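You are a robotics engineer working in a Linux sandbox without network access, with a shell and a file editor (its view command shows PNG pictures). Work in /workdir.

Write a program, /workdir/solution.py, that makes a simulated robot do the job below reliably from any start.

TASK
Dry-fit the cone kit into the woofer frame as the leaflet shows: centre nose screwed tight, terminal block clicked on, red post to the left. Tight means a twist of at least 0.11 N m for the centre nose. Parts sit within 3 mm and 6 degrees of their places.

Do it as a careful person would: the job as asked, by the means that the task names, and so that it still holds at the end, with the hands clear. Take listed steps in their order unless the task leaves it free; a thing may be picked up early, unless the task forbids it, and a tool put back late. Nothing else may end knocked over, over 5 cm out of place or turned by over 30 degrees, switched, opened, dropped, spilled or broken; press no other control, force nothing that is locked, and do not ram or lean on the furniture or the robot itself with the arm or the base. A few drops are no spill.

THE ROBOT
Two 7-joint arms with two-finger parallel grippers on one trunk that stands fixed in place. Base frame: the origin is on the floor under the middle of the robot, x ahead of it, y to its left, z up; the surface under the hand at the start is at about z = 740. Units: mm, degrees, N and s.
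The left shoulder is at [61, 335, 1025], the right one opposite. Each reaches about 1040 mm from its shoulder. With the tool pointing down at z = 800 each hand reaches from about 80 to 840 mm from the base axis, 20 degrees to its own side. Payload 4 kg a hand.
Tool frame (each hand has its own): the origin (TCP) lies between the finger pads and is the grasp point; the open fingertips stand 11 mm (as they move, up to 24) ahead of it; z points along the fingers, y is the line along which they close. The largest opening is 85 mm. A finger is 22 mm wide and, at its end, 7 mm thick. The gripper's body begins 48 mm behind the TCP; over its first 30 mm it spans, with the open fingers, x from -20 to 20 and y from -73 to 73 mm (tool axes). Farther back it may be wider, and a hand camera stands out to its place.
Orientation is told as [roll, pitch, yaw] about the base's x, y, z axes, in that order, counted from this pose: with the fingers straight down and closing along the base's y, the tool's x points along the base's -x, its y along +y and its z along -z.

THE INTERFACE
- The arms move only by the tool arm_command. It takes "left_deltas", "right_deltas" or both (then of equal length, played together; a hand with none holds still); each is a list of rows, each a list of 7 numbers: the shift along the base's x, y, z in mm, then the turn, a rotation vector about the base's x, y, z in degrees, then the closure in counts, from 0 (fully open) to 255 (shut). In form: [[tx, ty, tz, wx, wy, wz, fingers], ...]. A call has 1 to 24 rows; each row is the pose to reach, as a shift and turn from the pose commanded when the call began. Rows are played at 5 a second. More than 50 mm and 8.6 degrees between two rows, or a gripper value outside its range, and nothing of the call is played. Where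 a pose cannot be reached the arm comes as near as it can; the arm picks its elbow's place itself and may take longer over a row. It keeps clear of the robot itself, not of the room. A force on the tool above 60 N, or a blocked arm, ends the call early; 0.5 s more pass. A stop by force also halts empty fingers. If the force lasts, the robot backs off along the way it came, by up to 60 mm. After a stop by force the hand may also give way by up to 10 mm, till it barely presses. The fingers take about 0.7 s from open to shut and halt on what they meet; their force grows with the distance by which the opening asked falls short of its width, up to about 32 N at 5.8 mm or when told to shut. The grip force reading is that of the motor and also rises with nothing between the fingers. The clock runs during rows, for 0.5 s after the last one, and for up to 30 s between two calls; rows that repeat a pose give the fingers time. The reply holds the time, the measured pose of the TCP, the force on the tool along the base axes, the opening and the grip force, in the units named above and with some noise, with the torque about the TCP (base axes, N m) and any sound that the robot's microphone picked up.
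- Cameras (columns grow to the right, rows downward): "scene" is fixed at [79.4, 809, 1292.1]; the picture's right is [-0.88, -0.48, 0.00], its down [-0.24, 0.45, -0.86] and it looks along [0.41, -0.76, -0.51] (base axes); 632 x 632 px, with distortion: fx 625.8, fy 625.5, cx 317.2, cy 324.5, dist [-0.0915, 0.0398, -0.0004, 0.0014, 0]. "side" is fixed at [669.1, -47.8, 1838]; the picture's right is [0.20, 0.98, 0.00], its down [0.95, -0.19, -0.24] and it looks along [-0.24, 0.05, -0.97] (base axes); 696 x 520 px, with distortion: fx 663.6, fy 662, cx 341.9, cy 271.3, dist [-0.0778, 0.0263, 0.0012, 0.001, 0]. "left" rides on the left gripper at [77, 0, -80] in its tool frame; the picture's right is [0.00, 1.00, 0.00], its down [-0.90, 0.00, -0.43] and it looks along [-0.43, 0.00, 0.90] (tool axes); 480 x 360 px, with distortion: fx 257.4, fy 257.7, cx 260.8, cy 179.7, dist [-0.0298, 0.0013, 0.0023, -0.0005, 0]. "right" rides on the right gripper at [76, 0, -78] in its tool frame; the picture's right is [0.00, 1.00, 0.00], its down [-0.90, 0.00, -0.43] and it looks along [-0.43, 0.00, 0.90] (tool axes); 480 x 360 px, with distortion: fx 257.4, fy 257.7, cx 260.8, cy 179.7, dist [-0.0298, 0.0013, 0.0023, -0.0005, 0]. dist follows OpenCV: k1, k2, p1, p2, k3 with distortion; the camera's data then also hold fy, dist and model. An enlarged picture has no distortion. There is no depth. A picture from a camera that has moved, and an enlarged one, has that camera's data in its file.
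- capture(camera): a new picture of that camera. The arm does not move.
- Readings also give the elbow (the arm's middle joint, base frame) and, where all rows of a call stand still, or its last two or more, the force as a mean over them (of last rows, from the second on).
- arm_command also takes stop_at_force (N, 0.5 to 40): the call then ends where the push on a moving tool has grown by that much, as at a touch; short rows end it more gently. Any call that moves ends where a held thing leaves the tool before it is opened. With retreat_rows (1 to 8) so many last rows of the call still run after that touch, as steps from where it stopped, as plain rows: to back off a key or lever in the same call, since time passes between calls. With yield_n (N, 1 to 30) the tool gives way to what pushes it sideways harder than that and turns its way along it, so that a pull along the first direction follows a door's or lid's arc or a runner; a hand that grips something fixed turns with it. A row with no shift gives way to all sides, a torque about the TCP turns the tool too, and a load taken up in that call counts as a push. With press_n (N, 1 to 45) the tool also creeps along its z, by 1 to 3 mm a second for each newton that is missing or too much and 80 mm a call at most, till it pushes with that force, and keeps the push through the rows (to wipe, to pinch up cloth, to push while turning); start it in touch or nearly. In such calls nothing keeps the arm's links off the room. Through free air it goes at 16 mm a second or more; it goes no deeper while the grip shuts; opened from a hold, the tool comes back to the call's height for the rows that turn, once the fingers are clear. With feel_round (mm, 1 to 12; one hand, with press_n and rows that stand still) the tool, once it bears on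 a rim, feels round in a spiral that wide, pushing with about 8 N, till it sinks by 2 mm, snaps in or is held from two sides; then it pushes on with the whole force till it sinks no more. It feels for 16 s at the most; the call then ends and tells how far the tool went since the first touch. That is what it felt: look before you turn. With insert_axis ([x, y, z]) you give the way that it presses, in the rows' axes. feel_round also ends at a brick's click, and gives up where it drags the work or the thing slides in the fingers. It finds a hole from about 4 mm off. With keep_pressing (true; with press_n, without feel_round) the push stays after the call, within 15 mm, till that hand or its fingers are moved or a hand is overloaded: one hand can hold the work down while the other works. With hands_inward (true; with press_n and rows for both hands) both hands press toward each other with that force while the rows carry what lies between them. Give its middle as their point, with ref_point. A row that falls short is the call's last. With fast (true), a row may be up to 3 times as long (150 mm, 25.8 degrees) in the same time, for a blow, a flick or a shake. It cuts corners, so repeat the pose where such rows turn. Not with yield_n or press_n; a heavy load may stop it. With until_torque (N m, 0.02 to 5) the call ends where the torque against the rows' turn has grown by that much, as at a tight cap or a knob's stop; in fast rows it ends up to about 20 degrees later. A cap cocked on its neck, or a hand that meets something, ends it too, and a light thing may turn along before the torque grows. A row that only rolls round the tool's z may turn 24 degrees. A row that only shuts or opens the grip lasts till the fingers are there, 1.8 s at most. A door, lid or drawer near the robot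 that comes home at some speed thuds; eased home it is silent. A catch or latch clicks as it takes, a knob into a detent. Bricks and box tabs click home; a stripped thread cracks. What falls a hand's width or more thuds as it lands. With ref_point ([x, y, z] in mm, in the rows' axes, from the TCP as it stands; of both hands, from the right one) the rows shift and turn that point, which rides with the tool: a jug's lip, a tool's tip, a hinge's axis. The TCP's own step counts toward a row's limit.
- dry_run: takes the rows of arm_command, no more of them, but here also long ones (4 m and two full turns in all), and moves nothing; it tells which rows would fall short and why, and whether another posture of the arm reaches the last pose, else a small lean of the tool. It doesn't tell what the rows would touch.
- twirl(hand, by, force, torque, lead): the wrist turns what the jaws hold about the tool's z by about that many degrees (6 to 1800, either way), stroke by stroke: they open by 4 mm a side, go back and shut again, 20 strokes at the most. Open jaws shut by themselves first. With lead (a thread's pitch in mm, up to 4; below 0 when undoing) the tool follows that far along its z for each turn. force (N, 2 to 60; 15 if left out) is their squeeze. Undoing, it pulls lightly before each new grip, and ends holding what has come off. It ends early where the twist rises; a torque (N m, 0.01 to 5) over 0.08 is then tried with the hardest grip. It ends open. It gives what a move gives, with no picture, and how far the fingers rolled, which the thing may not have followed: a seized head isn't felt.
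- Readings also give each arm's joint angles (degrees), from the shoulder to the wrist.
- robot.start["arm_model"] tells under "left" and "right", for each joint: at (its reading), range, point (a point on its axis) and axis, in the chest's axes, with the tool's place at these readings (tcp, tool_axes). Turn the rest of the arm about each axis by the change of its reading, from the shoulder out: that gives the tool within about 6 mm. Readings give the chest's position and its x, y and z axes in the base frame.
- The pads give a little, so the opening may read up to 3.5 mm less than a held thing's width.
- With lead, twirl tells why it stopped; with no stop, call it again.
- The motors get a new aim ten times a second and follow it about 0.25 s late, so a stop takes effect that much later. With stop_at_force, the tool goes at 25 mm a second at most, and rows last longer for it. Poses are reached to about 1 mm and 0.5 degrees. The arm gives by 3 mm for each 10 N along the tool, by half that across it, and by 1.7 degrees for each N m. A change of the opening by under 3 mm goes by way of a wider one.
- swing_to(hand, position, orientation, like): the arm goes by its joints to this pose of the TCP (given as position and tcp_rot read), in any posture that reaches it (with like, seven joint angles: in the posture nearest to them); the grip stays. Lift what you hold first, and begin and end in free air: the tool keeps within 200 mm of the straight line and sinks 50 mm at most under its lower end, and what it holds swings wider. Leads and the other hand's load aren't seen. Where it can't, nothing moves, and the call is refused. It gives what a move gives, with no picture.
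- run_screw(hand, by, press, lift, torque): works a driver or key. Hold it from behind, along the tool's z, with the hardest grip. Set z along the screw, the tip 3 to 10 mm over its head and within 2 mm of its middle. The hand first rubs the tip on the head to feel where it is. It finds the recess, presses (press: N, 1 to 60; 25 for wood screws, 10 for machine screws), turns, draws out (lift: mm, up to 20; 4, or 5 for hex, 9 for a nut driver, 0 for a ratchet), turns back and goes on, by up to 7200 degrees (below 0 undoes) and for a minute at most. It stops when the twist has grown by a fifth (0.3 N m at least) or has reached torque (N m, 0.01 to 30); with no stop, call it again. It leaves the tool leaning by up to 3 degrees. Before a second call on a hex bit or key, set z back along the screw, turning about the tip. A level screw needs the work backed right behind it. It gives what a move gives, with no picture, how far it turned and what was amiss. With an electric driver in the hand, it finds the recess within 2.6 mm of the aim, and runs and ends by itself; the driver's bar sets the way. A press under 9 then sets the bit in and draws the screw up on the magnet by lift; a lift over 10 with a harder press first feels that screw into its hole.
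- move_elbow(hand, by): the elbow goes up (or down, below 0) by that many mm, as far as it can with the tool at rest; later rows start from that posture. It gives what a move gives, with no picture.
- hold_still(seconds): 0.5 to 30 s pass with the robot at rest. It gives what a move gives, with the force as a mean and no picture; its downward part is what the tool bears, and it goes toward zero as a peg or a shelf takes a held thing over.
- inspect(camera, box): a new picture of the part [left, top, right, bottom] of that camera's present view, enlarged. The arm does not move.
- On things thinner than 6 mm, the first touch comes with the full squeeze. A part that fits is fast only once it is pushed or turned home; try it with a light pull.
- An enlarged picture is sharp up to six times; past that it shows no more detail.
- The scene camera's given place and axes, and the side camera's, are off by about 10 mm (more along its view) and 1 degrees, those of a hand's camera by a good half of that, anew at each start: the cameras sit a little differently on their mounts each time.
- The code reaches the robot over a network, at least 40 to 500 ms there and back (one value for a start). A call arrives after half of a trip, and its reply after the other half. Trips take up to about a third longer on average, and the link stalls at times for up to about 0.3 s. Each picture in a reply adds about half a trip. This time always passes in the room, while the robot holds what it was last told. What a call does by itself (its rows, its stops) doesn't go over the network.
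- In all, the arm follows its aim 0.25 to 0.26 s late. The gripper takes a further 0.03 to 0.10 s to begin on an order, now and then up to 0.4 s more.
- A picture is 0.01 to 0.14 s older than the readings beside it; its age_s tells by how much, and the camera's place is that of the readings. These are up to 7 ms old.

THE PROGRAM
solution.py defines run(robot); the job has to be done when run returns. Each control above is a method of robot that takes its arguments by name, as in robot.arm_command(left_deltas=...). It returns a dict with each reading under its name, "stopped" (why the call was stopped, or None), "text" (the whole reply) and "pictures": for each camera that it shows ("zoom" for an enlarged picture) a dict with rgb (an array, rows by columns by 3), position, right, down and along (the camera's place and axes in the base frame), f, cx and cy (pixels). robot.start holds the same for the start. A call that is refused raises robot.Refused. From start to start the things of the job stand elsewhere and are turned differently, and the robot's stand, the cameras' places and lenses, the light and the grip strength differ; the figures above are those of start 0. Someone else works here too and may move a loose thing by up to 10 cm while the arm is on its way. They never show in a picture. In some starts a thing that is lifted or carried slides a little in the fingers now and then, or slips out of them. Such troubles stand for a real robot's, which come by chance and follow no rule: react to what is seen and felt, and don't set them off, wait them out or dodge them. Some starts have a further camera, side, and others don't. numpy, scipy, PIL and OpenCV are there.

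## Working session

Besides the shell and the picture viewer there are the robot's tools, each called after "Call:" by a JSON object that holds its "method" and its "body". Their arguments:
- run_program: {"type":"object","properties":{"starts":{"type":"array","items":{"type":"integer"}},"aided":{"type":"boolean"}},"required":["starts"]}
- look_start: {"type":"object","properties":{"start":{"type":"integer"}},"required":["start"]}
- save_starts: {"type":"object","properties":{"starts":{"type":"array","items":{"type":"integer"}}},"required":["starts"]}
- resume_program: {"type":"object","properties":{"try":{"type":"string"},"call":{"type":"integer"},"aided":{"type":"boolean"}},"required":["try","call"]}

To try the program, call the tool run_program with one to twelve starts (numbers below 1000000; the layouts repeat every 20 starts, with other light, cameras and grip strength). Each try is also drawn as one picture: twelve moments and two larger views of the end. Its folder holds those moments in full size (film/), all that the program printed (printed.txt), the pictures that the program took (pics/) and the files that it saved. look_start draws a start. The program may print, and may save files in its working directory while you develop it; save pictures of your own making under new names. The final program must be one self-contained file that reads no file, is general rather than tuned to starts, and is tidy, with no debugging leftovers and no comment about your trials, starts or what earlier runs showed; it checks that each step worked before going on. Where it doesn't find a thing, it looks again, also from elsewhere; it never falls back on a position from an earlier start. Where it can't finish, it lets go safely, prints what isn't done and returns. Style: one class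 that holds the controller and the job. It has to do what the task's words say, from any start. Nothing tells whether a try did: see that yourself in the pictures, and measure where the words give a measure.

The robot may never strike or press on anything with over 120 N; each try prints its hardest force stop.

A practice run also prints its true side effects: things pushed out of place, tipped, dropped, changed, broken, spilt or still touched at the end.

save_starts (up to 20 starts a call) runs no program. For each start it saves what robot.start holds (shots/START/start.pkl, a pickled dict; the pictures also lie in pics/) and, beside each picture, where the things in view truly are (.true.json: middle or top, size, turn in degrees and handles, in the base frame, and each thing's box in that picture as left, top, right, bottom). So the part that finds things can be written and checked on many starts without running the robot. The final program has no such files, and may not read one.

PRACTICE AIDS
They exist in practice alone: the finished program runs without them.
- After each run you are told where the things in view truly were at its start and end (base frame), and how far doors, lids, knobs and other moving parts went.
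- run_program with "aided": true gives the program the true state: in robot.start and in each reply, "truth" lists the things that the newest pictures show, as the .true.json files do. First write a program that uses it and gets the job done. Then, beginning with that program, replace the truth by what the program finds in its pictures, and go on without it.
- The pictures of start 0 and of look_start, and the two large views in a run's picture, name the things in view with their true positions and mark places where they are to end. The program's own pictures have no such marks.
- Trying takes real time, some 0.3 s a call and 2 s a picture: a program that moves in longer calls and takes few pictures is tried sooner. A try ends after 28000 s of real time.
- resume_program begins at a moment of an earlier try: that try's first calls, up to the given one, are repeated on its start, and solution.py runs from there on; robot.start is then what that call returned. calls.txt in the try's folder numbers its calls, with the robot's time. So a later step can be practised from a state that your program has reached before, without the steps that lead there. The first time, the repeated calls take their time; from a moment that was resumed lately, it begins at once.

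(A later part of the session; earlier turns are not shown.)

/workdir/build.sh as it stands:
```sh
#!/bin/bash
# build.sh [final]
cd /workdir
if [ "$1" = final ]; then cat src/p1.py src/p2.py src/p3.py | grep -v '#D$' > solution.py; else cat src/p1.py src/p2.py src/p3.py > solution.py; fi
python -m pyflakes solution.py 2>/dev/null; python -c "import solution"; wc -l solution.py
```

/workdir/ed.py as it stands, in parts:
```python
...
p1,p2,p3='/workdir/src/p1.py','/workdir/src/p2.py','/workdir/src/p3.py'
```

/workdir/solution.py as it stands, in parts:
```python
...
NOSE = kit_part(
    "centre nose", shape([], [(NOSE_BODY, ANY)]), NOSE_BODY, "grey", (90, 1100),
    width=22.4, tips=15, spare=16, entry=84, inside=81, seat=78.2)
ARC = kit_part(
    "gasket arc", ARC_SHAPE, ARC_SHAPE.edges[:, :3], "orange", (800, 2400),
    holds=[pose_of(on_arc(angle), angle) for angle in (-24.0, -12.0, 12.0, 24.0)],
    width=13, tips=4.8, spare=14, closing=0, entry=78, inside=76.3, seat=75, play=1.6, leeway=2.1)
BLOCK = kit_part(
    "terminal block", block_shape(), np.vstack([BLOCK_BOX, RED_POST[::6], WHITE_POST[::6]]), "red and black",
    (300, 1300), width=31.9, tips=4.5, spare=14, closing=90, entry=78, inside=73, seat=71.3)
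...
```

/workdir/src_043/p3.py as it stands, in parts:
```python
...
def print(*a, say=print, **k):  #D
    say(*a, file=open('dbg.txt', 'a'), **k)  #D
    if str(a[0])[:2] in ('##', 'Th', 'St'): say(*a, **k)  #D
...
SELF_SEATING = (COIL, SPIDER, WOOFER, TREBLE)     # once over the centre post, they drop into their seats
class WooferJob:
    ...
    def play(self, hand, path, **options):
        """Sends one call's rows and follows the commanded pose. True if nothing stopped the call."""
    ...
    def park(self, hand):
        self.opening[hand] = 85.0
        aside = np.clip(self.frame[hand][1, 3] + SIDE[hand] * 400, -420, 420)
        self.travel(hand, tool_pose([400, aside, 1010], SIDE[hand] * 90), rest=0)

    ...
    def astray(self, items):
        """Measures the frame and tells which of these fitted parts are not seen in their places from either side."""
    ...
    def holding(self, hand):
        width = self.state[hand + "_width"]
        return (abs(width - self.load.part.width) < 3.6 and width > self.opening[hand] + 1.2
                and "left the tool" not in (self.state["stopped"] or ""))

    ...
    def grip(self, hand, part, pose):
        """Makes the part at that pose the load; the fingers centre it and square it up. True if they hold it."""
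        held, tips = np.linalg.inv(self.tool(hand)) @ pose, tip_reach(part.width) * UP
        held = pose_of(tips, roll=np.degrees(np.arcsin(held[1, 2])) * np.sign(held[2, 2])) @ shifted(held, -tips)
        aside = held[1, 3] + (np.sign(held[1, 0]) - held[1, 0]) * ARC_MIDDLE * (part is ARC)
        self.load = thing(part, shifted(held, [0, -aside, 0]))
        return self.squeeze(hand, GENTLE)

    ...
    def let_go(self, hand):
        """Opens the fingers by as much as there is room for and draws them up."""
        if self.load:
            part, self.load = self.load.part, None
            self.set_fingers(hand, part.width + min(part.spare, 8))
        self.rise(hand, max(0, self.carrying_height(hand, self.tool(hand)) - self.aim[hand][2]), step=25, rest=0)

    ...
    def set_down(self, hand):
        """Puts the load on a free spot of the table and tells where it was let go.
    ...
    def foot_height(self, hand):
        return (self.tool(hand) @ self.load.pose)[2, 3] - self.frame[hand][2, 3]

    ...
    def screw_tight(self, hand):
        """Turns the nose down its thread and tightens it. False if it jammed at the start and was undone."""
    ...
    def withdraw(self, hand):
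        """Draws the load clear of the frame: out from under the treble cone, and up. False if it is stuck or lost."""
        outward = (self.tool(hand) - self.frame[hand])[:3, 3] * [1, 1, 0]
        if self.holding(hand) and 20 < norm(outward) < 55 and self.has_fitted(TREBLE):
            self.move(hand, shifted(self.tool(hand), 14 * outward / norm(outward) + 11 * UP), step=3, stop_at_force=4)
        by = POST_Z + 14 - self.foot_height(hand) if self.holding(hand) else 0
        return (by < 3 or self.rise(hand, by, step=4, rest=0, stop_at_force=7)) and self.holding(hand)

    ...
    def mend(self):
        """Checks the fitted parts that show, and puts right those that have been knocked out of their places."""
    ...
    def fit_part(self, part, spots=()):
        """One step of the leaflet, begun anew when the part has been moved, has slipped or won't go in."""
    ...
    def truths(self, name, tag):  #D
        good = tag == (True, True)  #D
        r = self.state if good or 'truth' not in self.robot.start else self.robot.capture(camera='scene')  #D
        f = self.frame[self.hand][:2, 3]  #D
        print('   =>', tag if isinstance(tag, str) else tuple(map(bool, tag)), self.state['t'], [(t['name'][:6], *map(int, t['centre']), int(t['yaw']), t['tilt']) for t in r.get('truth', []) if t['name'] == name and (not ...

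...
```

```bash
cd /workdir && sed -n 780,1090p src/p3.py
```

```text
                    - 0.6 * crowding(spot) + 0.5 * min(inset(spot), 80))

        def merit(pose):
            inward = SIDE[hand] * np.cross(pose[:3, 3] - self.shoulder[hand], UP)
            tools = [pose @ grip for grip in grips]
            swing = sum(wrist_of(tool) - pose[:3, 3] for tool in tools) @ inward / norm(inward)
            return (min(self.merit(hand, tool, hand_boxes(part.width + part.spare), obstacles)
                        - 10 * self.lean_for(hand, tool) - 2 * crowding(wrist_of(tool)) for tool in tools)
                    + 0.3 * appeal(pose[:3, 3]) + 0.4 * swing * leans)

        spots = cuboid((*corners.min(0), table_z), (*corners.max(0), table_z), 25)
        spots = [spot for spot in spots if inset(spot) > min(part.radius, 45)]
        poses = [pose_of(spot, yaw) for spot in sorted(spots, key=appeal)[-30:] for yaw in range(0, 360, 30)]
        best = sorted(poses, key=merit, reverse=True)[:60:2]
        return next((pose for pose in best if self.can_follow(hand, [pose @ grip for grip in grips])), best[0])

    def touch_down(self, hand, tool):
        """Lowers the load onto the table, with the tool at about that pose, and opens. True if it got there."""
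        self.move(hand, shifted(tool, -6 * UP), step=2.5, stop_at_force=2.5)
        print('   down', self.state['t'], (self.reading(hand) - coordinates(tool, self.aim[hand][3])).round(1), self.state[hand + '_joint angles'], self.state[hand + '_width'], (self.state['stopped'] or '')[:60])  #D
        landed = self.holding(hand) and self.reading(hand)[2] < tool[2, 3] + 5
        part, self.load, finger_on_table = self.load.part, None, abs(tool[2, 1]) > 0.3
        self.set_fingers(hand, part.width + (4 if finger_on_table else part.spare))
        return landed

    def set_down(self, hand):
        """Puts the load on a free spot of the table and tells where it was let go.

        A part that had fallen over is tipped back up there: the fingers grip it anew, leaning, and swing over.
        A gasket on edge is let go at a lean.
        """
        part, grips = self.load.part, [np.linalg.inv(self.load.pose)]
        self.opening[hand] = part.width - GENTLE
        if is_fallen(part) and part.name == ARC.name:
            grips = [part.righted @ grips[0]]
        elif is_fallen(part):
            facing_top = grips[0][0, 0] > 0
            regrip = grip_pose(part, 180, 55 - tilt_of(part.righted)) if facing_top else grip_pose(part, 0, 55)
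            grips += [regrip, part.righted @ regrip]
        spot = self.free_spot(hand, grips)
        tools = [spot @ grip for grip in grips]
        print('   set down', spot[:3, 3].round(), yaw_of(spot).round(), [coordinates(g, 0).round() for g in grips], self.state['t'])  #D
        landed = self.travel(hand, shifted(tools[0], 15 * UP), rest=0) and self.touch_down(hand, tools[0])
        if landed and len(tools) > 1:
            self.move(hand, shifted(tools[1], 5 * UP), step=5, rest=0)
            self.move(hand, tools[1], step=2.5, stop_at_force=4)
            if self.grip(hand, part, spot) and self.rise(hand, HOVER, step=15, rest=0):
                self.move(hand, shifted(tools[2], 22 * UP))
                self.touch_down(hand, tools[2])
        left_at = self.reading(hand)[:3]
        if not self.load:
            self.move(hand, self.tool(hand) @ pose_of([0, 0, -36]), step=6, rest=0)
        self.let_go(hand)
        if is_fallen(part):
            self.restore_posture(hand)
        return left_at

    # ------------------------------------------------------------ fitting

    def places_for(self, part):
        """The poses, in the frame's axes, that are still free for this part."""
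        if part is ARC:
            slots = [pose_of(ARC_MIDDLE * heading(angle) + ARC.seat * UP, angle) for angle in (0.0, 90.0, 180.0, 270.0)]
            return [slot for slot in slots if not any(np.allclose(slot, item.pose) for item in self.fitted)]
        if part is BLOCK:
            return [pose_of([-PIN_RADIUS, 0, BLOCK.seat])]
        return [pose_of([0, 0, NOSE_TIGHT_Z if part is NOSE else part.seat])]

    def tool_for(self, hand, place, height):
        """The tool pose that holds the load over its place, with its foot that high above the table."""
        return shifted(self.frame[hand] @ place, (height - place[2, 3]) * UP) @ np.linalg.inv(self.load.pose)

    def load_at(self, hand, place):
        """Where the load's foot is, in the axes of its place."""
        return (np.linalg.inv(self.frame[hand] @ place) @ self.tool(hand) @ self.load.pose)[:3, 3]

    def foot_height(self, hand):
        return (self.tool(hand) @ self.load.pose)[2, 3] - self.frame[hand][2, 3]

    def best_place(self, hand):
        """The place that the hand brings its load to most easily; None if it can't, holding it as it does."""
        part, obstacles = self.load.part, np.vstack([self.fixtures, np.zeros(3)])
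        turns = range(0, 360, 15) if part.closing is None else [0]
        places = [place @ pose_of([0, 0, 0], turn) for place in self.places_for(part) for turn in turns]
        tools = [self.tool_for(hand, place, part.entry) for place in places]
        merits = [self.merit(hand, tool, self.outline_of_hand(hand), obstacles) - 20 * self.lean_for(hand, tool)
                  for tool in tools]
        best = int(np.argmax(merits))
        return places[best] if merits[best] > -10 and self.load.pose[2, 2] < -np.cos(np.radians(7)) else None

    def find_way_in(self, hand, place):
        """Starts the load into its place. Where it meets an edge it is lifted and tried at the likeliest other spot.

        The block is pressed at each try, until it clicks. True if the load has gone in.
        """
        part, self.sounds = self.load.part, ""
        spots = np.stack(np.meshgrid(*[np.arange(-3.5, 3.6, 0.25)] * 2, [0.0]), -1)[:, :, 0]
        belief = np.exp(-0.5 * (norm(spots) / 1.3) ** 2)
        for _ in range(12):
            chance = gaussian_filter(belief, 2.6 * part.play, mode="constant")
            goal = place @ pose_of(spots[np.unravel_index(chance.argmax(), chance.shape)])
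            self.settle(hand, self.tool_for(hand, goal, part.entry + 2.5))
            self.move(hand, self.tool_for(hand, goal, max(part.inside - 2, part.seat - 3)), step=1.2, stop_at_force=2)
            print('   probe', (np.linalg.inv(place) @ goal)[:2, 3].round(1), self.load_offset(hand, place), self.state[hand + '_width'], self.sounds)  #D
            if part is BLOCK and self.holding(hand):
                self.play(hand, [self.aim[hand]] * 6, press_n=10)
                print('   press', round(self.foot_height(hand), 1), self.sounds)  #D
            if not self.holding(hand):
                return False
            if self.foot_height(hand) < part.inside or part is BLOCK and "snap" in self.sounds:
                return part is not BLOCK or "snap" in self.sounds
            belief[norm((spots - self.load_at(hand, place))[..., :2]) < part.play] *= 0.15
        return False

    def slide_home(self, hand, place):
        """Lowers a round part along the centre post. True if it rests at the height of its seat."""
        part = self.load.part
        start = min(part.seat + 7, part.inside - 1)
        for attempt in range(4):
            if self.foot_height(hand) > start + 3:
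                self.move(hand, self.tool_for(hand, place, start), step=5, rest=0, stop_at_force=4)
            if self.holding(hand):
                self.settle(hand, self.tool_for(hand, place, start))
                self.move(hand, self.tool_for(hand, place, part.seat - 4), step=1.5, stop_at_force=2.5 + 1.5 * attempt)
            print('   lower', self.load_offset(hand, place), self.state[hand + '_width'], self.sounds)  #D
            if not self.holding(hand) or self.foot_height(hand) < part.seat + 1.8:
                break
        return self.holding(hand) and self.foot_height(hand) < part.seat + 2.8

    def ease_into_place(self, hand, place):
        """Sets an arc, which has play in the rim, to the middle of its place. True if it is still held."""
        self.settle(hand, self.tool_for(hand, place, ARC.seat + 1.2))
        print('   eased', self.load_offset(hand, place), self.state[hand + '_contact_force'])  #D
        return self.holding(hand)

    def load_offset(self, hand, place):  #D
        o = np.linalg.inv(self.frame[hand] @ place) @ self.tool(hand) @ self.load.pose  #D
        return [*o[:2, 3].round(1).tolist(), round(float(yaw_of(o)), 1), round(float(self.foot_height(hand)), 1)]  #D

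    def twirl(self, hand, by):
        """Turns the nose on its thread. Gives how far the fingers rolled."""
        self.accept(self.robot.twirl(hand=hand, by=by, force=20, torque=0.14, lead=np.sign(by) * THREAD_PITCH))
        self.aim[hand], self.opening[hand] = self.reading(hand), self.state[hand + "_width"]
        print('   twirl', self.state['t'], self.state['fingers rolled'], self.aim[hand].round(1), round(self.foot_height(hand), 1), self.state['stopped'])  #D
        return abs(self.state["fingers rolled"])

    def screw_tight(self, hand):
        """Turns the nose down its thread and tightens it. False if it jammed at the start and was undone."""
        def on_axis(yaw):
            foot = max(NOSE.seat - THREAD_PITCH * rolled / 360, NOSE_TIGHT_Z)
            return np.array([*apply(self.frame[hand], (foot + NOSE.tips + tip_reach(NOSE.width)) * UP), yaw, 0, 0])

        rolled = 0.0
        if abs(self.load.pose[0, 3]) > 1.5:
            self.set_fingers(hand, NOSE.width + 8)
            self.move(hand, on_axis(self.aim[hand][3]), step=5)
        for _ in range(8):
            rolled += self.twirl(hand, 720)
            if self.state["stopped"] and rolled > 0.8 * THREAD_TURNS * 360:
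                break
            self.move(hand, on_axis(self.aim[hand][3]))
        easy = self.easy_yaw(hand, self.aim[hand][:3])
        self.move(hand, on_axis(easy + np.clip(self.aim[hand][3] - easy, -70, 140)))
        if rolled < 0.8 * THREAD_TURNS * 360:
            self.twirl(hand, -min(rolled + 180, 1800))
            self.squeeze(hand, FIRM)
            return False
        self.set_fingers(hand, 0)
        self.play(hand, [self.aim[hand]] * 4, press_n=8)
        for stroke in [9] + 13 * [5]:
            before = self.aim[hand][3]  #D
            turns = np.arange(0.5, stroke + 2, 0.5).clip(0, stroke)
            self.play(hand, [self.aim[hand] - [0, 0, 0, turn, 0, 0] for turn in turns], until_torque=NOSE_TORQUE)
            print('   tighten', round(self.aim[hand][3] - before, 1), self.state[hand + '_moment'], self.state[hand + '_width'], round(self.foot_height(hand), 1), (self.state['stopped'] or '')[:70], self.sounds)  #D
            if "torque grew" in (self.state["stopped"] or "") or self.state[hand + "_moment"][2] > NOSE_TORQUE_ENOUGH:
                self.play(hand, [self.aim[hand] - [0, 0, 0, 1.2, 0, 0]] * 2)        # let go under a forward twist
                print('   last twist', self.state[hand + '_moment'])  #D
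                return True
        self.let_go(hand)
        raise RuntimeError("the centre nose does not get tight")

    def insert(self, hand, place):
        """Carries the load over its place and fits it. False if it is lost, has slid or won't go in."""
        part = self.load.part
        return (self.travel(hand, self.tool_for(hand, place, part.entry + 14)) and self.squeeze(hand, FIRM)
                and self.measure_load(hand) and self.measure_frame(hand)
                and self.move(hand, self.tool_for(hand, place, part.entry + 2.5), step=4, rest=0, stop_at_force=3)
                and self.find_way_in(hand, place)
                and (part.closing is not None or self.slide_home(hand, place))
                and (part is not ARC or self.ease_into_place(hand, place))
                and (part is not NOSE or self.screw_tight(hand)))

    def withdraw(self, hand):
        """Draws the load clear of the frame: out from under the treble cone, and up. False if it is stuck or lost."""
        outward = (self.tool(hand) - self.frame[hand])[:3, 3] * [1, 1, 0]
        if self.holding(hand) and 20 < norm(outward) < 55 and self.has_fitted(TREBLE):
            self.move(hand, shifted(self.tool(hand), 14 * outward / norm(outward) + 11 * UP), step=3, stop_at_force=4)
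        by = POST_Z + 14 - self.foot_height(hand) if self.holding(hand) else 0
        return (by < 3 or self.rise(hand, by, step=4, rest=0, stop_at_force=7)) and self.holding(hand)

    def choose(self, part):
        """Of the loose parts of this kind, the one that is easiest to pick up."""
        def ease(item):
            hand = self.hand_for(item.pose[:3, 3])
            return min(self.best_grip(hand, item)[1], 15) + 3 * (hand == self.hand) + 100 * self.is_perched(item)

        items = [item for item in self.loose if item.part.name == part.name]
        if not items:
            raise RuntimeError(f"the {part.name} was not found")
        return max(items, key=ease)

    def has_fitted(self, part):
        return any(item.part is part for item in self.fitted)

    def centre_treble(self, hand):
        """Nudges the treble cone, which has been knocked askew under the nose, back over its seat."""
        seat = self.frame[hand] @ self.places_for(TREBLE)[0]
        for turn in (-45, 45):
            self.opening[hand] = TREBLE.width + TREBLE.spare
            if self.travel(hand, seat @ grip_pose(TREBLE, self.easy_yaw(hand, seat[:3, 3]) + turn)):
                self.set_fingers(hand, TREBLE.width - GENTLE)
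                print('   centred', self.state[hand + '_width'], self.state[hand + '_contact_force'])  #D
                self.set_fingers(hand, TREBLE.width + TREBLE.spare)
            self.let_go(hand)

    def mend(self):
        """Checks the fitted parts that show, and puts right those that have been knocked out of their places."""
        uppermost = [item for item in self.fitted if item.part in SELF_SEATING][-1:]
        for item in self.astray(uppermost + [item for item in self.fitted if item.part in (ARC, BLOCK)]):
            print('## mend', item.part.name)  #D
            if item.part is TREBLE and self.has_fitted(NOSE):
                self.centre_treble(self.hand)
            else:
                self.forget(item)
                self.fit_part(item.part, [self.frame[self.hand][:3, 3]])

    def fit_part(self, part, spots=()):
        """One step of the leaflet, begun anew when the part has been moved, has slipped or won't go in."""
        disturbed = False
        for _ in range(14):
            self.search(part, spots)
            if disturbed and not self.missing(part) and not any(map(self.is_perched, self.loose)):
                self.mend()
                self.search(part, spots)
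                disturbed = False
            item = self.choose(part)
            hand = self.hand_for(item.pose[:3, 3])
            self.take_turn(hand)
            if self.is_hemmed_in(hand, item):
                spots = [self.drag_clear(hand, item)]
                self.forget(item)
                continue
            picked, spots = self.pick(hand, item), [item.pose[:3, 3]]
            self.forget(item)
            place = self.best_place(hand) if picked and item.part is part and not self.is_perched(item) else None
            done = place is not None and self.insert(hand, place)
            on_frame = place is not None or self.is_perched(item)
            disturbed |= on_frame
            if picked and not done and (not on_frame or self.withdraw(hand)):
                spots = [self.set_down(hand), *spots]
                self.truths(part.name, 'MOVED')  #D
                continue
            stuck = picked and not done and self.holding(hand)
            self.let_go(hand)
            spots.append(self.reading(hand)[:3])
            if place is not None and (done or part in SELF_SEATING or stuck and part is BLOCK):
                self.fitted.append(thing(part, place))
                seated = not self.astray(self.fitted[-1:])
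                self.truths(part.name, (done, seated))  #D
                if seated:
                    return
                self.fitted.pop()
            else: self.truths(part.name, 'MISSED')  #D
        raise RuntimeError(f"the {part.name} could not be fitted")

    def picno(self, tag=''):  #D
        h = self.hand  #D
        self.log = getattr(self, 'log', []) + [dict(tag=tag, n=self.zooms, hand=h, tool=self.tool(h), width=self.state[h + '_width'], mount=self.mount[h], balance=self.balance[h], frame=self.frame[h], load=self.load and (self.load.part.name, self.load.pose), fitted=[(i.part.name, i.pose) for i in self.fitted])]  #D
        __import__('pickle').dump(self.log, open('log.pkl', 'wb'))  #D
        return '#%d' % self.zooms  #D

    def truths(self, name, tag):  #D
        good = tag == (True, True)  #D
        r = self.state if good or 'truth' not in self.robot.start else self.robot.capture(camera='scene')  #D
        f = self.frame[self.hand][:2, 3]  #D
        print('   =>', tag if isinstance(tag, str) else tuple(map(bool, tag)), self.state['t'], [(t['name'][:6], *map(int, t['centre']), int(t['yaw']), t['tilt']) for t in r.get('truth', []) if t['name'] == name and (not good or norm(t['centre'][:2] - f) < 110)], np.round(self.ext))  #D

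    def run(self):
        try:
            self.get_bearings()
            for part in STEPS:
                self.fit_part(part)
            self.mend()
            print("The woofer is dry-fitted.")
        except (RuntimeError, self.robot.Refused) as trouble:
            left = [part.name for part in STEPS]
            for item in self.fitted:
                left.remove(item.part.name)
            print(f"Stopped: {trouble}. Not done: {', '.join(left)}.")
        if self.load and self.withdraw(self.hand):
            self.set_down(self.hand)
        if self.frame:
            self.let_go(self.hand)
            self.park(self.hand)


def run(robot):
    WooferJob(robot).run()
```

```bash
cd /workdir && cat rep.sh; ls runs | tail -14; ./rep.sh 043 170 14 | head -150
```

```text
#!/bin/bash
# rep.sh RUN : mishap lines
for d in runs/$1_start*; do echo "=== $d"; grep -E 'SHORT|DROP|perched|short by|##|=> [A-Z]|=> \((False|True, False)|blocked|not held|search all|no way|drag|Stopped|pressed|STOP.*blocked' $d/dbg.txt | sed -E 's/squeeze [0-9. ]+//; s/ \[ *-[0-9]+\. +[0-9]+\.\]$//; s/ +/ /g' | cut -c1-${2:-210} | head -${3:-60}; done
042_start406
042_start415
043_start412
043_start413
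043_start414
043_start416
043_start417
043_start418
043_start419
043_start420
043_start423
043_start425
043_start426
043_start435
=== runs/043_start412
 => MISSED 130.8 []
=== runs/043_start413
 => (False, False) 159.2 []
=== runs/043_start414
 => MISSED 566.7 []
=== runs/043_start416
 => MISSED 572.4 []
 => MOVED 674.1 []
=== runs/043_start417
 => MOVED 574.7 []
=== runs/043_start418
 => MISSED 248.6 []
=== runs/043_start419
=== runs/043_start420
=== runs/043_start423
=== runs/043_start425
=== runs/043_start426
 => MISSED 599.7 []
=== runs/043_start435
 => MISSED 500.8 []
```

```bash
cd /workdir && for s in 412 413 414 416 417 418 426 435; do echo "=== $s"; grep -n -B7 -A3 -E '=> [A-Z]|=> \(False' runs/043_start$s/dbg.txt | sed -E 's/ +/ /g' | cut -c1-200; done; echo; echo 425; tail -14 runs/043_start425/dbg.txt | cut -c1-200
```

```text
=== 412
6- squeeze 3.0 25.2 6.2 squeeze 7.5 25.2 22.2 hand 25.2 q0.90 [-0.1 1.1] -0.0 [] #19
7- frame q0.86 [ 0.1 -0.2] 0.3 yaw 120 #20
8- probe [0. 0.] [-0.0, 0.1, 0.1, 64.6] 25.2 
9- lower [0.5, -0.1, 0.1, 12.4] 25.2 
10- check voice q0.64 [ 0.9 -0.1] -0.0 True frame q0.80 [0.1 0.2] 0.1 #21
11- => (True, True) 120.5 [] [-416. 142.]
12-spider ring left t 128.2 at [286. 216. 787. 90. 0. -0.] grip [ 0. 0. 28. 90. 0. 0.] room 129 20 plain look q0.08 [ 5.7 -2.7] #22
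13: => MISSED 130.8 [] [-416. 142.]
14- search spider ring [286. 216. 740.] 13 [(array([310., 266.]), 0, 0, 0.85)] #23
15-spider ring left t 141.1 at [310. 266. 787. 30. -0. 0.] grip [ 0. 0. 28. 30. 0. 0.] room 142 20 plain look q0.95 [-0.1 0.5] #24
16- squeeze 3.0 31.3 6.3 squeeze 7.5 31.3 21.7 hand 31.3 q0.86 [0.5 1.2] -0.0 [] #25
=== 413
9- lower [0.1, -0.2, -0.2, 12.3] 26.6 
10- check voice q0.69 [ 0.3 -0.3] -0.0 True frame q0.91 [ 0.3 -0.1] 0.2 #21
11- => (True, True) 125.7 [] [-443. 140.]
12-spider ring left t 135.6 at [432. 399. 787. 90. 0. -0.] grip [ 0. 0. 28. 90. 0. 0.] room 129 20 plain look q0.97 [-0.3 0.2] #22
13- squeeze 3.0 32.8 7.2 STOP left 142.7 [431.3 399.2 874.5 89.9 0.1 -0.2] 29.8 stopped in row 5 (left hand): the held thing left the tool; the commanded pose is now the measured one None
14- check spider q0.13 [ 0. -0.6] 0.0 True frame q0.92 [-0.5 0. ] 0.1 #23
15- check spider q0.20 [-1.9 -0.7] 0.0 True frame q0.95 [-0.2 0.3] 0.0 #24
16: => (False, False) 159.2 [] [-443. 140.]
17- search spider ring [432. 399. 740.] 13 [(array([430., 399.]), 0, 0, 0.91)] #25
18- check voice q0.77 [ 0.2 -0.4] -0.0 True frame q0.92 [ 0.3 -0.3] 0.1 #26
19-spider ring left t 184.7 at [430. 399. 787. 90. 0. 0.] grip [ 0. 0. 28. 90. 0. 0.] room 129 20 plain look q0.90 [-0.1 0.2] #27
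=== 414
55- squeeze 3.0 12.8 7.5 squeeze 7.5 12.8 20.4 hand 12.8 q0.93 [0.4 0.3] -0.1 [] #43
56- frame q0.80 [-0.3 0.1] 0.1 yaw -90 #44
57- probe [0. 0.] [-0.8, 0.6, -0.0, 75.0] 12.8 
58- eased [-0.1, 1.2, -0.0, 75.9] [0.2, -0.2, -0.2]
59- check gasket q0.76 [0.2 1.8] 0.9 True frame q0.97 [ 0.1 -0.2] -0.5 #45
60- => (True, True) 554.4 [] [-477. 144.]
61-gasket arc right t 563.7 at [ 400. -117. 786. -76. -0. -0.] grip [ 0. 0. 29. 90. 0. 0.] room 79 20 plain look q0.00 [0. 0.] #46
62: => MISSED 566.7 [] [-477. 144.]
63- search gasket arc [ 400. -117. 740.] 13 [(array([534., -99.]), 177, 0, 1.0), (array([ 351., -104.]), -166, 0, 1.0)] #47
64-gasket arc right t 586.2 at [ 534. -99. 786. -273. 0. 0.] grip [ 0. 0. 29. -90. 0. 0.] room 40 17 plain look q0.98 [-0.2 -0.3] #48
65- squeeze 3.0 13.4 7.8 squeeze 7.5 13.4 19.8 hand 13.4 q0.98 [-0.1 1.4] -0.1 [] #49
=== 416
62- frame q0.80 [-0.7 0.2] 0.0 yaw -271 #48
63- probe [0. 0.] [0.2, -0.2, -0.1, 75.4] 13.2 
64- eased [-0.1, -0.3, -0.1, 76.8] [-0.7, 0.9, -0.5]
65- check gasket q0.72 [-0.1 0.3] 0.9 True frame q0.87 [ 0.5 -0.3] -0.6 #49
66- => (True, True) 555.4 [] [-485. 152.]
67-gasket arc right t 563.9 at [ 364. 8. 786. -257. 0. -10.] grip [ 4. 0. 30. -90. 0. -10.] room 10 -7 plain look q0.99 [ 1.3 -0. ] #50
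68- squeeze 3.0 13.1 13.5 STOP right 569.2 [ 366.1 9.3 796.6 -257.1 -0.3 -10.6] 7.5 stopped in row 3 (right hand): the held thing left the tool; the commanded pose is now the measured one None
69: => MISSED 572.4 [] [-485. 152.]
70- OFF right 581.9 [-1.7 -1.6 -4.2 -0.1 0.3 0.4] [20.1, 28.8, -42.1, 87.6, 19.5, 71.0, 108.7]
71- search gasket arc [369. 9. 740.] 13 [(array([372., 8.]), -161, 0, 1.0)] #51
72- check treble q1.00 [-0.1 -0.3] -0.0 True frame q0.94 [0.1 0. ] -0.6 #52
--
86- probe [ 1.8 -1.5] [0.6, -1.4, 0.0, 79.5] 13.1 
87- probe [-2.5 0.2] [-2.8, 0.3, 0.1, 78.8] 13.1 
88- probe [ 2.5 -1.2] [1.6, -0.1, -0.1, 79.9] 13.1 
89- probe [-1. -2.5] [-1.2, -2.0, 0.1, 79.0] 13.1 
90- probe [ 2.2 -2. ] [1.4, -1.2, -0.2, 80.0] 13.1 
91- set down [ 455. -201. 740.] -90.0 [array([-1., 1., 30., 90., -0., 0.])] 655.6
92- down 668.6 [ 0.6 -0.8 2.1 0.2 0.2 -0.3] [-4.8, 44.1, -34.0, 111.0, 40.1, 37.6, 125.3] 13.1 stopped in row 8 (right hand): the force on the tool changed
93: => MOVED 674.1 [] [-485. 152.]
94- search gasket arc [ 456. -201. 773.] 13 [(array([ 456., -202.]), -90, 0, 0.97)] #56
95- check treble q1.00 [-0.1 -0.2] 0.0 True frame q0.92 [-0.3 -0.2] -0.6 #57
96- check gasket q0.86 [-0.2 0.4] 0.0 True frame q0.92 [-0.3 -0.2] -0.6 #57
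=== 417
62- probe [-1. 2.2] [-0.8, 2.4, -0.1, 76.5] 12.6 
63- probe [-2.2 -0.8] [-2.2, -0.4, -0.1, 76.4] 12.6 
64- probe [ 1.5 -1.8] [0.6, -0.8, -0.7, 79.1] 12.6 
65- probe [2. 2.] [2.8, 2.0, 0.0, 80.0] 12.6 
66- probe [ 2. -2.2] [1.8, -2.1, 0.0, 80.1] 12.6 
67- set down [ 418. -352. 740.] 90.0 [array([-1., -2., 29., 88., 0., -0.])] 554.3
68- down 569.2 [ 0.7 -0.4 1.3 0. -0.1 0. ] [-2.0, 34.8, 2.5, 122.8, -3.7, 22.5, 5.9] 12.6 stopped in row 8 (right hand): the force on the tool changed
69: => MOVED 574.7 [] [-393. 152.]
70- search gasket arc [ 420. -352. 770.] 13 [(array([ 413., -168.]), 81, 0, 1.0), (array([ 312., -202.]), 7, 0, 0.99), (array([ 418., -352.]), 90, 0, 0.92)] #45
71- check treble q1.00 [1. 0.1] 0.0 True frame q0.72 [-0.9 -0. ] -0.1 #46
72- check gasket q0.98 [ 0.7 -0.1] 0.3 True frame q0.72 [-0.9 -0. ] -0.1 #46
=== 418
32- squeeze 3.0 51.6 13.2 squeeze 7.5 51.6 33.1 hand 51.6 q0.92 [-0.1 1.3] -0.0 [] #31
33- frame q0.85 [0.5 0.1] -0.1 yaw -90 #32
34- probe [0. 0.] [-0.3, 0.3, -0.1, 64.7] 51.6 
35- lower [0.1, 0.4, -0.1, 64.5] 51.6 
36- check treble q1.00 [0.1 0.2] -0.0 True frame q0.92 [-0.2 0.4] 0.2 #33
37- => (True, True) 239.9 [] [-339. 163.]
38-centre nose right t 246.4 at [ 569. -231. 817. -90. -0. -0.] grip [ 0. 0. 39. -90. 0. 0.] room 69 20 plain look q0.15 [-3.4 0.8] #34
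39: => MISSED 248.6 [] [-339. 163.]
40- search centre nose [ 569. -231. 740.] 13 [(array([ 528., -265.]), 0, 0, 0.74)] #35
41-centre nose right t 257.3 at [ 528. -265. 817. -45. 0. 0.] grip [ 0. 0. 39. -45. 0. 0.] room 21 20 plain look q0.88 [ 0.9 -0.1] #36
42- squeeze 3.0 22.6 13.0 squeeze 7.5 22.6 33.1 hand 22.6 q0.92 [0.1 0.9] -0.0 [] #37
=== 426
70- squeeze 3.0 12.8 9.5 squeeze 7.5 12.8 24.9 hand 12.8 q1.00 [ 1.5 -0.4] 1.3 [] #51
71- frame q0.80 [-0.2 0.4] 0.4 yaw -26 #52
72- probe [0. 0.] [-0.5, 0.1, -0.2, 74.7] 12.8 
73- eased [-0.4, 0.3, -0.2, 75.9] [0.4, 0.0, 0.3]
74- check gasket q0.77 [-0.7 -0.1] 0.1 True frame q0.99 [ 0.1 -0.7] -1.7 #53
75- => (True, True) 589.4 [] [-375. 167.]
76-terminal block right t 597.4 at [ 614. -260. 796. -52. 0. 0.] grip [ 0. 0. 28. -180. 0. 0.] room 69 20 plain look q0.00 [0. 0.] #54
77: => MISSED 599.7 [] [-375. 167.]
78- search terminal block [ 614. -260. 740.] 13 [(array([ 690., -258.]), 132, 0, 0.98)] #55
79-terminal block right t 609.7 at [ 690. -258. 796. -48. 0. 0.] grip [ 0. 0. 28. -180. 0. 0.] room 24 20 plain look q0.98 [ 0.2 -0.3] #56
80- squeeze 3.0 32.0 10.1 squeeze 7.5 32.0 26.3 hand 32.0 q0.87 [-1.4 -0. ] -0.4 [] #57
=== 435
52- twirl 457.7 720.0 [ 480.6 -88.9 851.8 -271. -0.5 0.2] 73.0 None
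53- twirl 472.6 42.0 [ 480.4 -90. 851.8 -259.2 -0.1 0.3] 73.0 the twist at the wrist rose to the torque asked for
54- tighten -0.9 [-0.03, 0.0, 0.05] 22.7 72.5 stopped in row 4 (right hand): the torque grew by the amount asked; th 
55- last twist [0.02, -0.03, 0.2]
56- check centre q0.71 [-0.2 0.1] -0.0 True frame q0.87 [-0.8 0.4] -0.5 #37
57- => (True, True) 487.2 [] [-460. 150.]
58-gasket arc right t 498.2 at [ 381. -412. 786. -254. -0. -0.] grip [ 0. 0. 29. 90. 0. 0.] room 88 20 plain look q0.00 [0. 0.] #38
59: => MISSED 500.8 [] [-460. 150.]
60- search gasket arc [ 381. -412. 740.] 13 [(array([ 579., -366.]), -86, 0, 1.0), (array([ 431., -296.]), -77, 0, 1.0), (array([ 309., -219.]), 33, 0, 1.0), (array([ 346., -342.]), 16, 0, 1.0)] #39
61-gasket arc right t 519.5 at [ 579. -366. 786. -176. -0. 0.] grip [ 0. 0. 29. -90. 0. 0.] room 28 19 plain look q0.92 [-0.1 -0.3] #40
62- squeeze 3.0 13.2 11.6 squeeze 7.5 13.2 32.8 hand 13.2 q0.98 [0.5 0.3] -0.3 [] #41

425
terminal block right t 585.8 at [ 511. -327.  796. -174.    0.   -0.] grip [ 0.  0. 28.  0.  0.  0.] room 162 19 plain look q1.00 [-0.8 -0.5] #54
   squeeze 3.0 31.9 5.5   squeeze 7.5 31.9 17.2   hand 31.9 q0.99 [-0.5  1.2] -0.1 [] #55
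   frame q0.97 [0.2 0.5] 0.1 yaw -1 #56
   probe [0. 0.] [-0.3, 0.1, 0.1, 72.8] 31.9 snap
   press 72.7 snap
   check termin q0.74 [-0.3 -0.1] 0.8 True frame q0.69 [-0.3 -0.8] -1.3 #57
   => (True, True) 617.3 [] [-406.  163.]
   check treble q0.75 [ 0.3 -0.1] 0.0 True frame q0.69 [-0.1  0.1] -1.2 #58
   check gasket q0.97 [0.6 0.7] -0.2 True frame q0.69 [-0.1  0.1] -1.2 #58
   check gasket q0.76 [ 0.4 -0.9] -0.5 True frame q0.69 [-0.1  0.1] -1.2 #58
   check gasket q0.78 [-0.8  0.8] 1.1 True frame q0.69 [-0.1  0.1] -1.2 #58
   check gasket q0.78 [-0.5 -0.9] -1.5 True frame q0.69 [-0.1  0.1] -1.2 #58
   check termin q0.75 [-0.4 -0.1] 0.5 True frame q0.69 [-0.1  0.1] -1.2 #58
The woofer is dry-fitted.
```

```bash
cd /workdir && for d in runs/043_start* runs/037_start*; do echo -n "$d: "; grep -B1 -E '^   press' $d/dbg.txt | sed -E 's/ +/ /g' | tr '\n' '|' | cut -c1-220; echo; done; ls runs/043_start425; tail -30 runs/043_start425/calls.txt | cut -c1-200
```

```text
runs/043_start412:  probe [0. 0.] [0.4, 0.4, 0.1, 72.3] 31.8 | press 71.3 snap|

runs/043_start413:  probe [0. 0.] [-0.3, 0.1, 0.2, 79.7] 32.1 | press 79.5 | probe [ 0. -0.8] [0.7, -1.6, -0.2, 79.9] 32.1 | press 79.8 | probe [-0.5 -0.5] [-0.3, -1.7, 0.2, 80.0] 32.1 | press 74.1 snap|

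runs/043_start414:  probe [0. 0.] [-0.2, -0.6, 0.1, 72.4] 31.9 | press 71.3 snap|

runs/043_start416:  probe [0. 0.] [-0.0, -0.3, 0.2, 72.0] 32.0 | press 71.5 snap|

runs/043_start417:  probe [0. 0.] [0.4, -0.4, 0.4, 71.1] 31.8 snap| press 71.1 snap|

runs/043_start418:  probe [0. 0.] [0.2, -0.1, 0.0, 72.6] 31.9 | press 71.5 snap|

runs/043_start419:  probe [0. 0.] [0.5, 0.2, 0.0, 72.0] 32.1 | press 70.7 snap|

runs/043_start420:  probe [0. 0.] [-0.2, 0.4, 0.2, 72.4] 32.3 | press 71.1 snap|

runs/043_start423:  probe [0. 0.] [-0.6, -0.1, -0.1, 72.2] 31.9 | press 71.0 snap|

runs/043_start425:  probe [0. 0.] [-0.3, 0.1, 0.1, 72.8] 31.9 snap| press 72.7 snap|

runs/043_start426:  probe [0. 0.] [0.3, 0.2, -0.3, 72.7] 32.0 | press 71.4 snap|

runs/043_start435:  probe [0. 0.] [0.4, 0.3, -0.0, 71.7] 32.3 snap| press 71.6 snap|

runs/037_start400:  probe [0. 0.] [-0.2, 0.0, 0.1, 80.3] 32.0 | press 80.1 | probe [-0.2 -0.5] [0.3, -0.4, 0.1, 80.3] 32.0 | press 80.1 | probe [-1. 0.] [-1.3, -0.5, -0.2, 80.4] 32.0 | press 80.2 | probe [ 1.2 -0.2] [1.7, -0.4, 0.1, 76.9] 

runs/037_start401:  probe [0. 0.] [0.8, 1.0, 0.2, 76.9] 32.1 | press 71.4 snap|

runs/037_start402:  probe [0. 0.] [-0.2, -0.2, 0.2, 73.6] 31.9 | press 71.1 snap|

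runs/037_start403:  probe [0. 0.] [-0.7, -0.5, 0.2, 71.7] 31.8 snap| press 71.6 snap|

runs/037_start404:  probe [0. 0.] [-0.2, -0.3, -0.1, 71.1] 32.0 snap| press 70.8 snap|

runs/037_start405:  probe [0. 0.] [-0.1, 0.1, 0.1, 72.4] 31.9 snap| press 72.3 snap|

runs/037_start406:  probe [0. 0.] [0.3, 0.2, 0.1, 75.9] 31.9 | press 71.3 snap|

runs/037_start407:  probe [0. 0.] [0.7, 0.2, 0.1, 76.6] 31.8 | press 71.5 snap|

runs/037_start408:  probe [0. 0.] [-1.2, 0.3, 0.2, 71.9] 32.0 | press 70.9 snap|

runs/037_start409:  probe [0. 0.] [0.5, 0.2, -0.2, 75.5] 32.1 | press 70.9 snap|

runs/037_start410:  probe [0. 0.] [0.1, 0.4, -0.1, 75.5] 32.1 | press 71.3 snap|

runs/037_start411:  probe [0. 0.] [0.2, 0.0, -0.0, 72.5] 32.0 | press 71.3 snap|

calls.txt
dbg.txt
film
film.png
log.pkl
pics
printed.txt
solution.py
261 572.3 s arm_command
262 574.0 s arm_command
263 577.5 s arm_command
264 577.6 s inspect
265 581.1 s arm_command
266 585.8 s arm_command
267 585.9 s inspect
268 587.0 s arm_command
269 588.6 s arm_command
270 589.7 s arm_command
271 591.5 s arm_command
272 595.0 s arm_command
273 598.4 s arm_command
274 601.2 s arm_command
275 602.3 s arm_command
276 602.4 s inspect
277 602.7 s inspect
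278 604.1 s arm_command
279 605.1 s arm_command
280 607.6 s arm_command
281 609.5 s arm_command
282 611.7 s arm_command
283 613.4 s arm_command
284 617.3 s arm_command
285 617.4 s inspect
286 618.9 s arm_command
287 619.0 s inspect
288 620.2 s arm_command
289 622.5 s arm_command
290 624.7 s arm_command
```

```bash
cd /workdir && sed -n 73,92p runs/043_start416/dbg.txt | sed -E 's/ +/ /g' | cut -c1-200; echo; sed -n 46,84p runs/043_start417/dbg.txt | sed -E 's/ +/ /g' | cut -c1-200
```

```text
 check gasket q0.83 [-0.5 0.5] 0.3 True frame q0.94 [0.1 0. ] -0.6 #52
 check gasket q0.90 [ 0.2 -0.3] 0.0 True frame q0.94 [0.1 0. ] -0.6 #52
 check gasket q0.86 [ 0.2 -0.8] -0.3 True frame q0.94 [0.1 0. ] -0.6 #52
gasket arc right t 594.7 at [368. 7. 787. -71. -0. 10.] grip [ 4. -0. 30. 90. 0. 10.] room 7 -10 plain look q0.98 [ 0.2 -0.2] #53
 squeeze 3.0 13.1 13.8 squeeze 7.5 13.1 27.9 hand 13.1 q0.63 [-0.3 -0.5] -0.3 [] #54
 frame q0.74 [ 0. -0.] 0.1 yaw 0 #55
 probe [0. 0.] [0.4, 0.5, -0.1, 80.5] 13.1 
 probe [-0.8 -0.8] [-1.4, -1.2, -0.1, 79.0] 13.1 
 probe [ 1. -1.] [0.6, -1.3, -0.3, 80.0] 13.1 
 probe [-1.2 1.2] [-0.7, 0.3, 0.2, 79.5] 13.1 
 probe [2. 0.5] [2.0, 0.6, -0.3, 79.8] 13.1 
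 probe [-0.8 2.2] [-1.3, 2.1, -0.2, 79.5] 13.1 
 probe [1. 2.2] [0.9, 2.8, -0.2, 79.2] 13.1 
 probe [ 1.8 -1.5] [0.6, -1.4, 0.0, 79.5] 13.1 
 probe [-2.5 0.2] [-2.8, 0.3, 0.1, 78.8] 13.1 
 probe [ 2.5 -1.2] [1.6, -0.1, -0.1, 79.9] 13.1 
 probe [-1. -2.5] [-1.2, -2.0, 0.1, 79.0] 13.1 
 probe [ 2.2 -2. ] [1.4, -1.2, -0.2, 80.0] 13.1 
 set down [ 455. -201. 740.] -90.0 [array([-1., 1., 30., 90., -0., 0.])] 655.6
 down 668.6 [ 0.6 -0.8 2.1 0.2 0.2 -0.3] [-4.8, 44.1, -34.0, 111.0, 40.1, 37.6, 125.3] 13.1 stopped in row 8 (right hand): the force on the tool changed

 squeeze 3.0 13.1 9.9 squeeze 7.5 13.1 20.5 hand 13.1 q0.98 [0.6 0.5] -0.6 [] #39
 frame q0.69 [ 0.1 -0.1] 0.0 yaw -180 #40
 probe [0. 0.] [0.7, -0.3, -0.0, 75.1] 13.1 
 eased [0.5, -0.0, -0.0, 76.6] [-0.5, 0.0, -0.7]
 check gasket q0.91 [ 0.2 -0.1] 0.1 True frame q0.73 [-0.3 0.1] -0.0 #41
 => (True, True) 484.1 [] [-392. 152.]
gasket arc right t 495.1 at [ 649. -478. 786. -221. 0. -0.] grip [ 0. 0. 29. 90. 0. 0.] room 139 20 plain look q0.83 [-0.5 0.8] #42
 squeeze 3.0 13.6 10.1 squeeze 7.5 12.6 20.3 hand 12.6 q0.97 [-1.9 -0.6] -1.6 [] #43
 frame q0.58 [ 1.7 -0.3] -0.0 yaw -180 #44
 probe [0. 0.] [-0.2, -0.4, -0.1, 79.8] 12.6 
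 probe [0.5 1. ] [0.5, 0.6, -0.1, 79.3] 12.6 
 probe [-1.5 1. ] [-1.8, 0.6, -0.1, 76.8] 12.6 
 probe [ 1.2 -1.5] [1.0, -1.6, 0.0, 80.0] 12.6 
 probe [0.5 2. ] [0.8, 1.4, -0.1, 76.7] 12.6 
 probe [-1.5 -1.8] [-0.9, -2.2, -0.1, 79.3] 12.6 
 probe [2.5 0. ] [2.6, -0.1, -0.1, 80.1] 12.6 
 probe [-1. 2.2] [-0.8, 2.4, -0.1, 76.5] 12.6 
 probe [-2.2 -0.8] [-2.2, -0.4, -0.1, 76.4] 12.6 
 probe [ 1.5 -1.8] [0.6, -0.8, -0.7, 79.1] 12.6 
 probe [2. 2.] [2.8, 2.0, 0.0, 80.0] 12.6 
 probe [ 2. -2.2] [1.8, -2.1, 0.0, 80.1] 12.6 
 set down [ 418. -352. 740.] 90.0 [array([-1., -2., 29., 88., 0., -0.])] 554.3
 down 569.2 [ 0.7 -0.4 1.3 0. -0.1 0. ] [-2.0, 34.8, 2.5, 122.8, -3.7, 22.5, 5.9] 12.6 stopped in row 8 (right hand): the force on the tool changed
 => MOVED 574.7 [] [-393. 152.]
 search gasket arc [ 420. -352. 770.] 13 [(array([ 413., -168.]), 81, 0, 1.0), (array([ 312., -202.]), 7, 0, 0.99), (array([ 418., -352.]), 90, 0, 0.92)] #45
 check treble q1.00 [1. 0.1] 0.0 True frame q0.72 [-0.9 -0. ] -0.1 #46
 check gasket q0.98 [ 0.7 -0.1] 0.3 True frame q0.72 [-0.9 -0. ] -0.1 #46
gasket arc right t 592.0 at [ 312. -201. 786. -83. -0. 0.] grip [ 0. 0. 29. -90. 0. 0.] room 32 20 plain look q0.96 [0.8 0.2] #47
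 squeeze 3.0 13.2 9.8 squeeze 7.5 13.2 20.7 hand 13.2 q0.98 [1.1 1.3] -0.2 [] #48
 frame q0.54 [0.6 0.4] -0.1 yaw -90 #49
 probe [0. 0.] [0.5, -0.0, -0.1, 79.3] 13.2 
 probe [-1.2 0. ] [-0.8, -0.2, -0.1, 75.6] 13.2 
 eased [0.2, -0.6, -0.2, 75.5] [-0.2, -0.1, 0.3]
 check gasket q0.84 [ 0.8 -1.5] -0.7 True frame q0.77 [-0.6 -0.4] -0.1 #50
 => (True, True) 618.2 [] [-393. 152.]
gasket arc right t 627.9 at [ 418. -353. 786. -180. 0. -0.] grip [ 0. 0. 29. 90. 0. 0.] room 101 19 plain look q0.83 [-0.4 0.1] #51
 squeeze 3.0 13.2 10.5 squeeze 7.5 13.2 21.0 hand 13.2 q0.98 [ 0.1 -0.5] -0.0 [] #52
 frame q0.60 [ 0.9 -0.3] -0.0 yaw -180 #53
 probe [0. 0.] [-0.1, -0.2, -0.1, 78.5] 13.2 
```

```bash
cd /workdir && cat ed.py && python - <<'EOF'
import re
p='src/p3.py'
s=open(p).read()
def sub(a,b):
    global s
    assert s.count(a)==1,(s.count(a),a)
    s=s.replace(a,b)
sub('''    def load_offset(self, hand, place):  #D
''','''    def press_home(self, hand):
        """Pushes the block down on its pins. True if it has clicked."""
        self.play(hand, [self.aim[hand]] * 6, press_n=10)
        print('   press', round(self.foot_height(hand), 1), self.sounds)  #D
        return "snap" in self.sounds

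    def load_offset(self, hand, place):  #D
''')
sub('''            if part is BLOCK and self.holding(hand):
                self.play(hand, [self.aim[hand]] * 6, press_n=10)
                print('   press', round(self.foot_height(hand), 1), self.sounds)  #D
            if not self.holding(hand):
                return False
            if self.foot_height(hand) < part.inside or part is BLOCK and "snap" in self.sounds:
                return part is not BLOCK or "snap" in self.sounds
''','''            clicked = part is BLOCK and self.holding(hand) and self.press_home(hand)
            if not self.holding(hand):
                return False
            if clicked or self.foot_height(hand) < part.inside:
                return clicked or part is not BLOCK
''')
sub('''                and (part is not NOSE or self.screw_tight(hand)))
''','''                and (part is not BLOCK or self.foot_height(hand) < part.seat + 1 or self.press_home(hand))
                and (part is not NOSE or self.screw_tight(hand)))
''')
sub('''        """Checks the fitted parts that show, and puts right those that have been knocked out of their places."""
        uppermost = [item for item in self.fitted if item.part in SELF_SEATING][-1:]
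        for item in self.astray(uppermost + [item for item in self.fitted if item.part in (ARC, BLOCK)]):
            print('## mend', item.part.name)  #D
''','''        """Checks the fitted parts that show and puts right those that have left their places. True if any had."""
        uppermost = [item for item in self.fitted if item.part in SELF_SEATING][-1:]
        strays = self.astray(uppermost + [item for item in self.fitted if item.part in (ARC, BLOCK)])
        for item in strays:
            print(f"The {item.part.name} is no longer seen in its place.")
''')
sub('''                self.fit_part(item.part, [self.frame[self.hand][:3, 3]])
''','''                self.fit_part(item.part, [self.frame[self.hand][:3, 3]])
        return bool(strays)
''')
sub('''                spots = [self.set_down(hand), *spots]
''','''                print(f"The {part.name} is set down for a new grip.")
                spots = [self.set_down(hand), *spots]
''')
sub('''            else: self.truths(part.name, 'MISSED')  #D
''','''            else: self.truths(part.name, 'MISSED')  #D
            mishap = "does not sit in its place" if done or stuck else "has slipped out" if picked else "was not caught"
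            print(f"The {part.name} {mishap}; looking for it.")
''')
sub('''            self.mend()
            print("The woofer is dry-fitted.")
''','''            if all(self.mend() for _ in range(3)):
                raise RuntimeError("a part does not stay in its place")
            print("The woofer is dry-fitted.")
''')
sub('''            print(f"Stopped: {trouble}. Not done: {', '.join(left)}.")
        if self.load and self.withdraw(self.hand):
            self.set_down(self.hand)
        if self.frame:
            self.let_go(self.hand)
            self.park(self.hand)
''','''            print(f"Stopped: {trouble}. Not done: {', '.join(left) or 'the last check'}.")
        with suppress(self.robot.Refused):
            if self.load and self.withdraw(self.hand):
                self.set_down(self.hand)
        with suppress(self.robot.Refused):
            if self.frame:
                self.let_go(self.hand)
                self.park(self.hand)
''')
open(p,'w').write(s)
EOF
./build.sh final; awk 'length>120' solution.py; grep -n '#D\|dbg\|truth\|pickle\|open(' solution.py; python - <<'EOF'
import ast,re
src=open('/workdir/solution.py').read()
t=ast.parse(src)
names=set()
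for n in ast.walk(t):
    if isinstance(n,(ast.FunctionDef,ast.ClassDef)): names.add(n.name)
    if isinstance(n,ast.Name) and isinstance(n.ctx,ast.Store): names.add(n.id)
    if isinstance(n,ast.arg): names.add(n.arg)
    if isinstance(n,ast.Attribute) and isinstance(n.ctx,ast.Store): names.add(n.attr)
print([n for n in names if len(re.findall(r'\b'+n+r'\b',src))<2])
# unused locals / args
for f in ast.walk(t):
    if isinstance(f,ast.FunctionDef):
        st={n.id for n in ast.walk(f) if isinstance(n,ast.Name) and isinstance(n.ctx,ast.Store)}|{a.arg for a in f.args.args}
        ld={n.id for n in ast.walk(f) if isinstance(n,ast.Name) and isinstance(n.ctx,ast.Load)}
        if st-ld-{'_'}: print(f.name, st-ld-{'_'})
EOF
```

```text
def sub(path, old, new):
    s=open(path).read()
    assert s.count(old)==1, (s.count(old), path, old)
    open(path,'w').write(s.replace(old,new))
def between(path, a, b, new):
    s=open(path).read()
    assert s.count(a)==1, (s.count(a), a)
    i=s.index(a); j=s.index(b,i+1)
    open(path,'w').write(s[:i]+new+s[j:])
p1,p2,p3='/workdir/src/p1.py','/workdir/src/p2.py','/workdir/src/p3.py'
1658 solution.py
['__init__']
```

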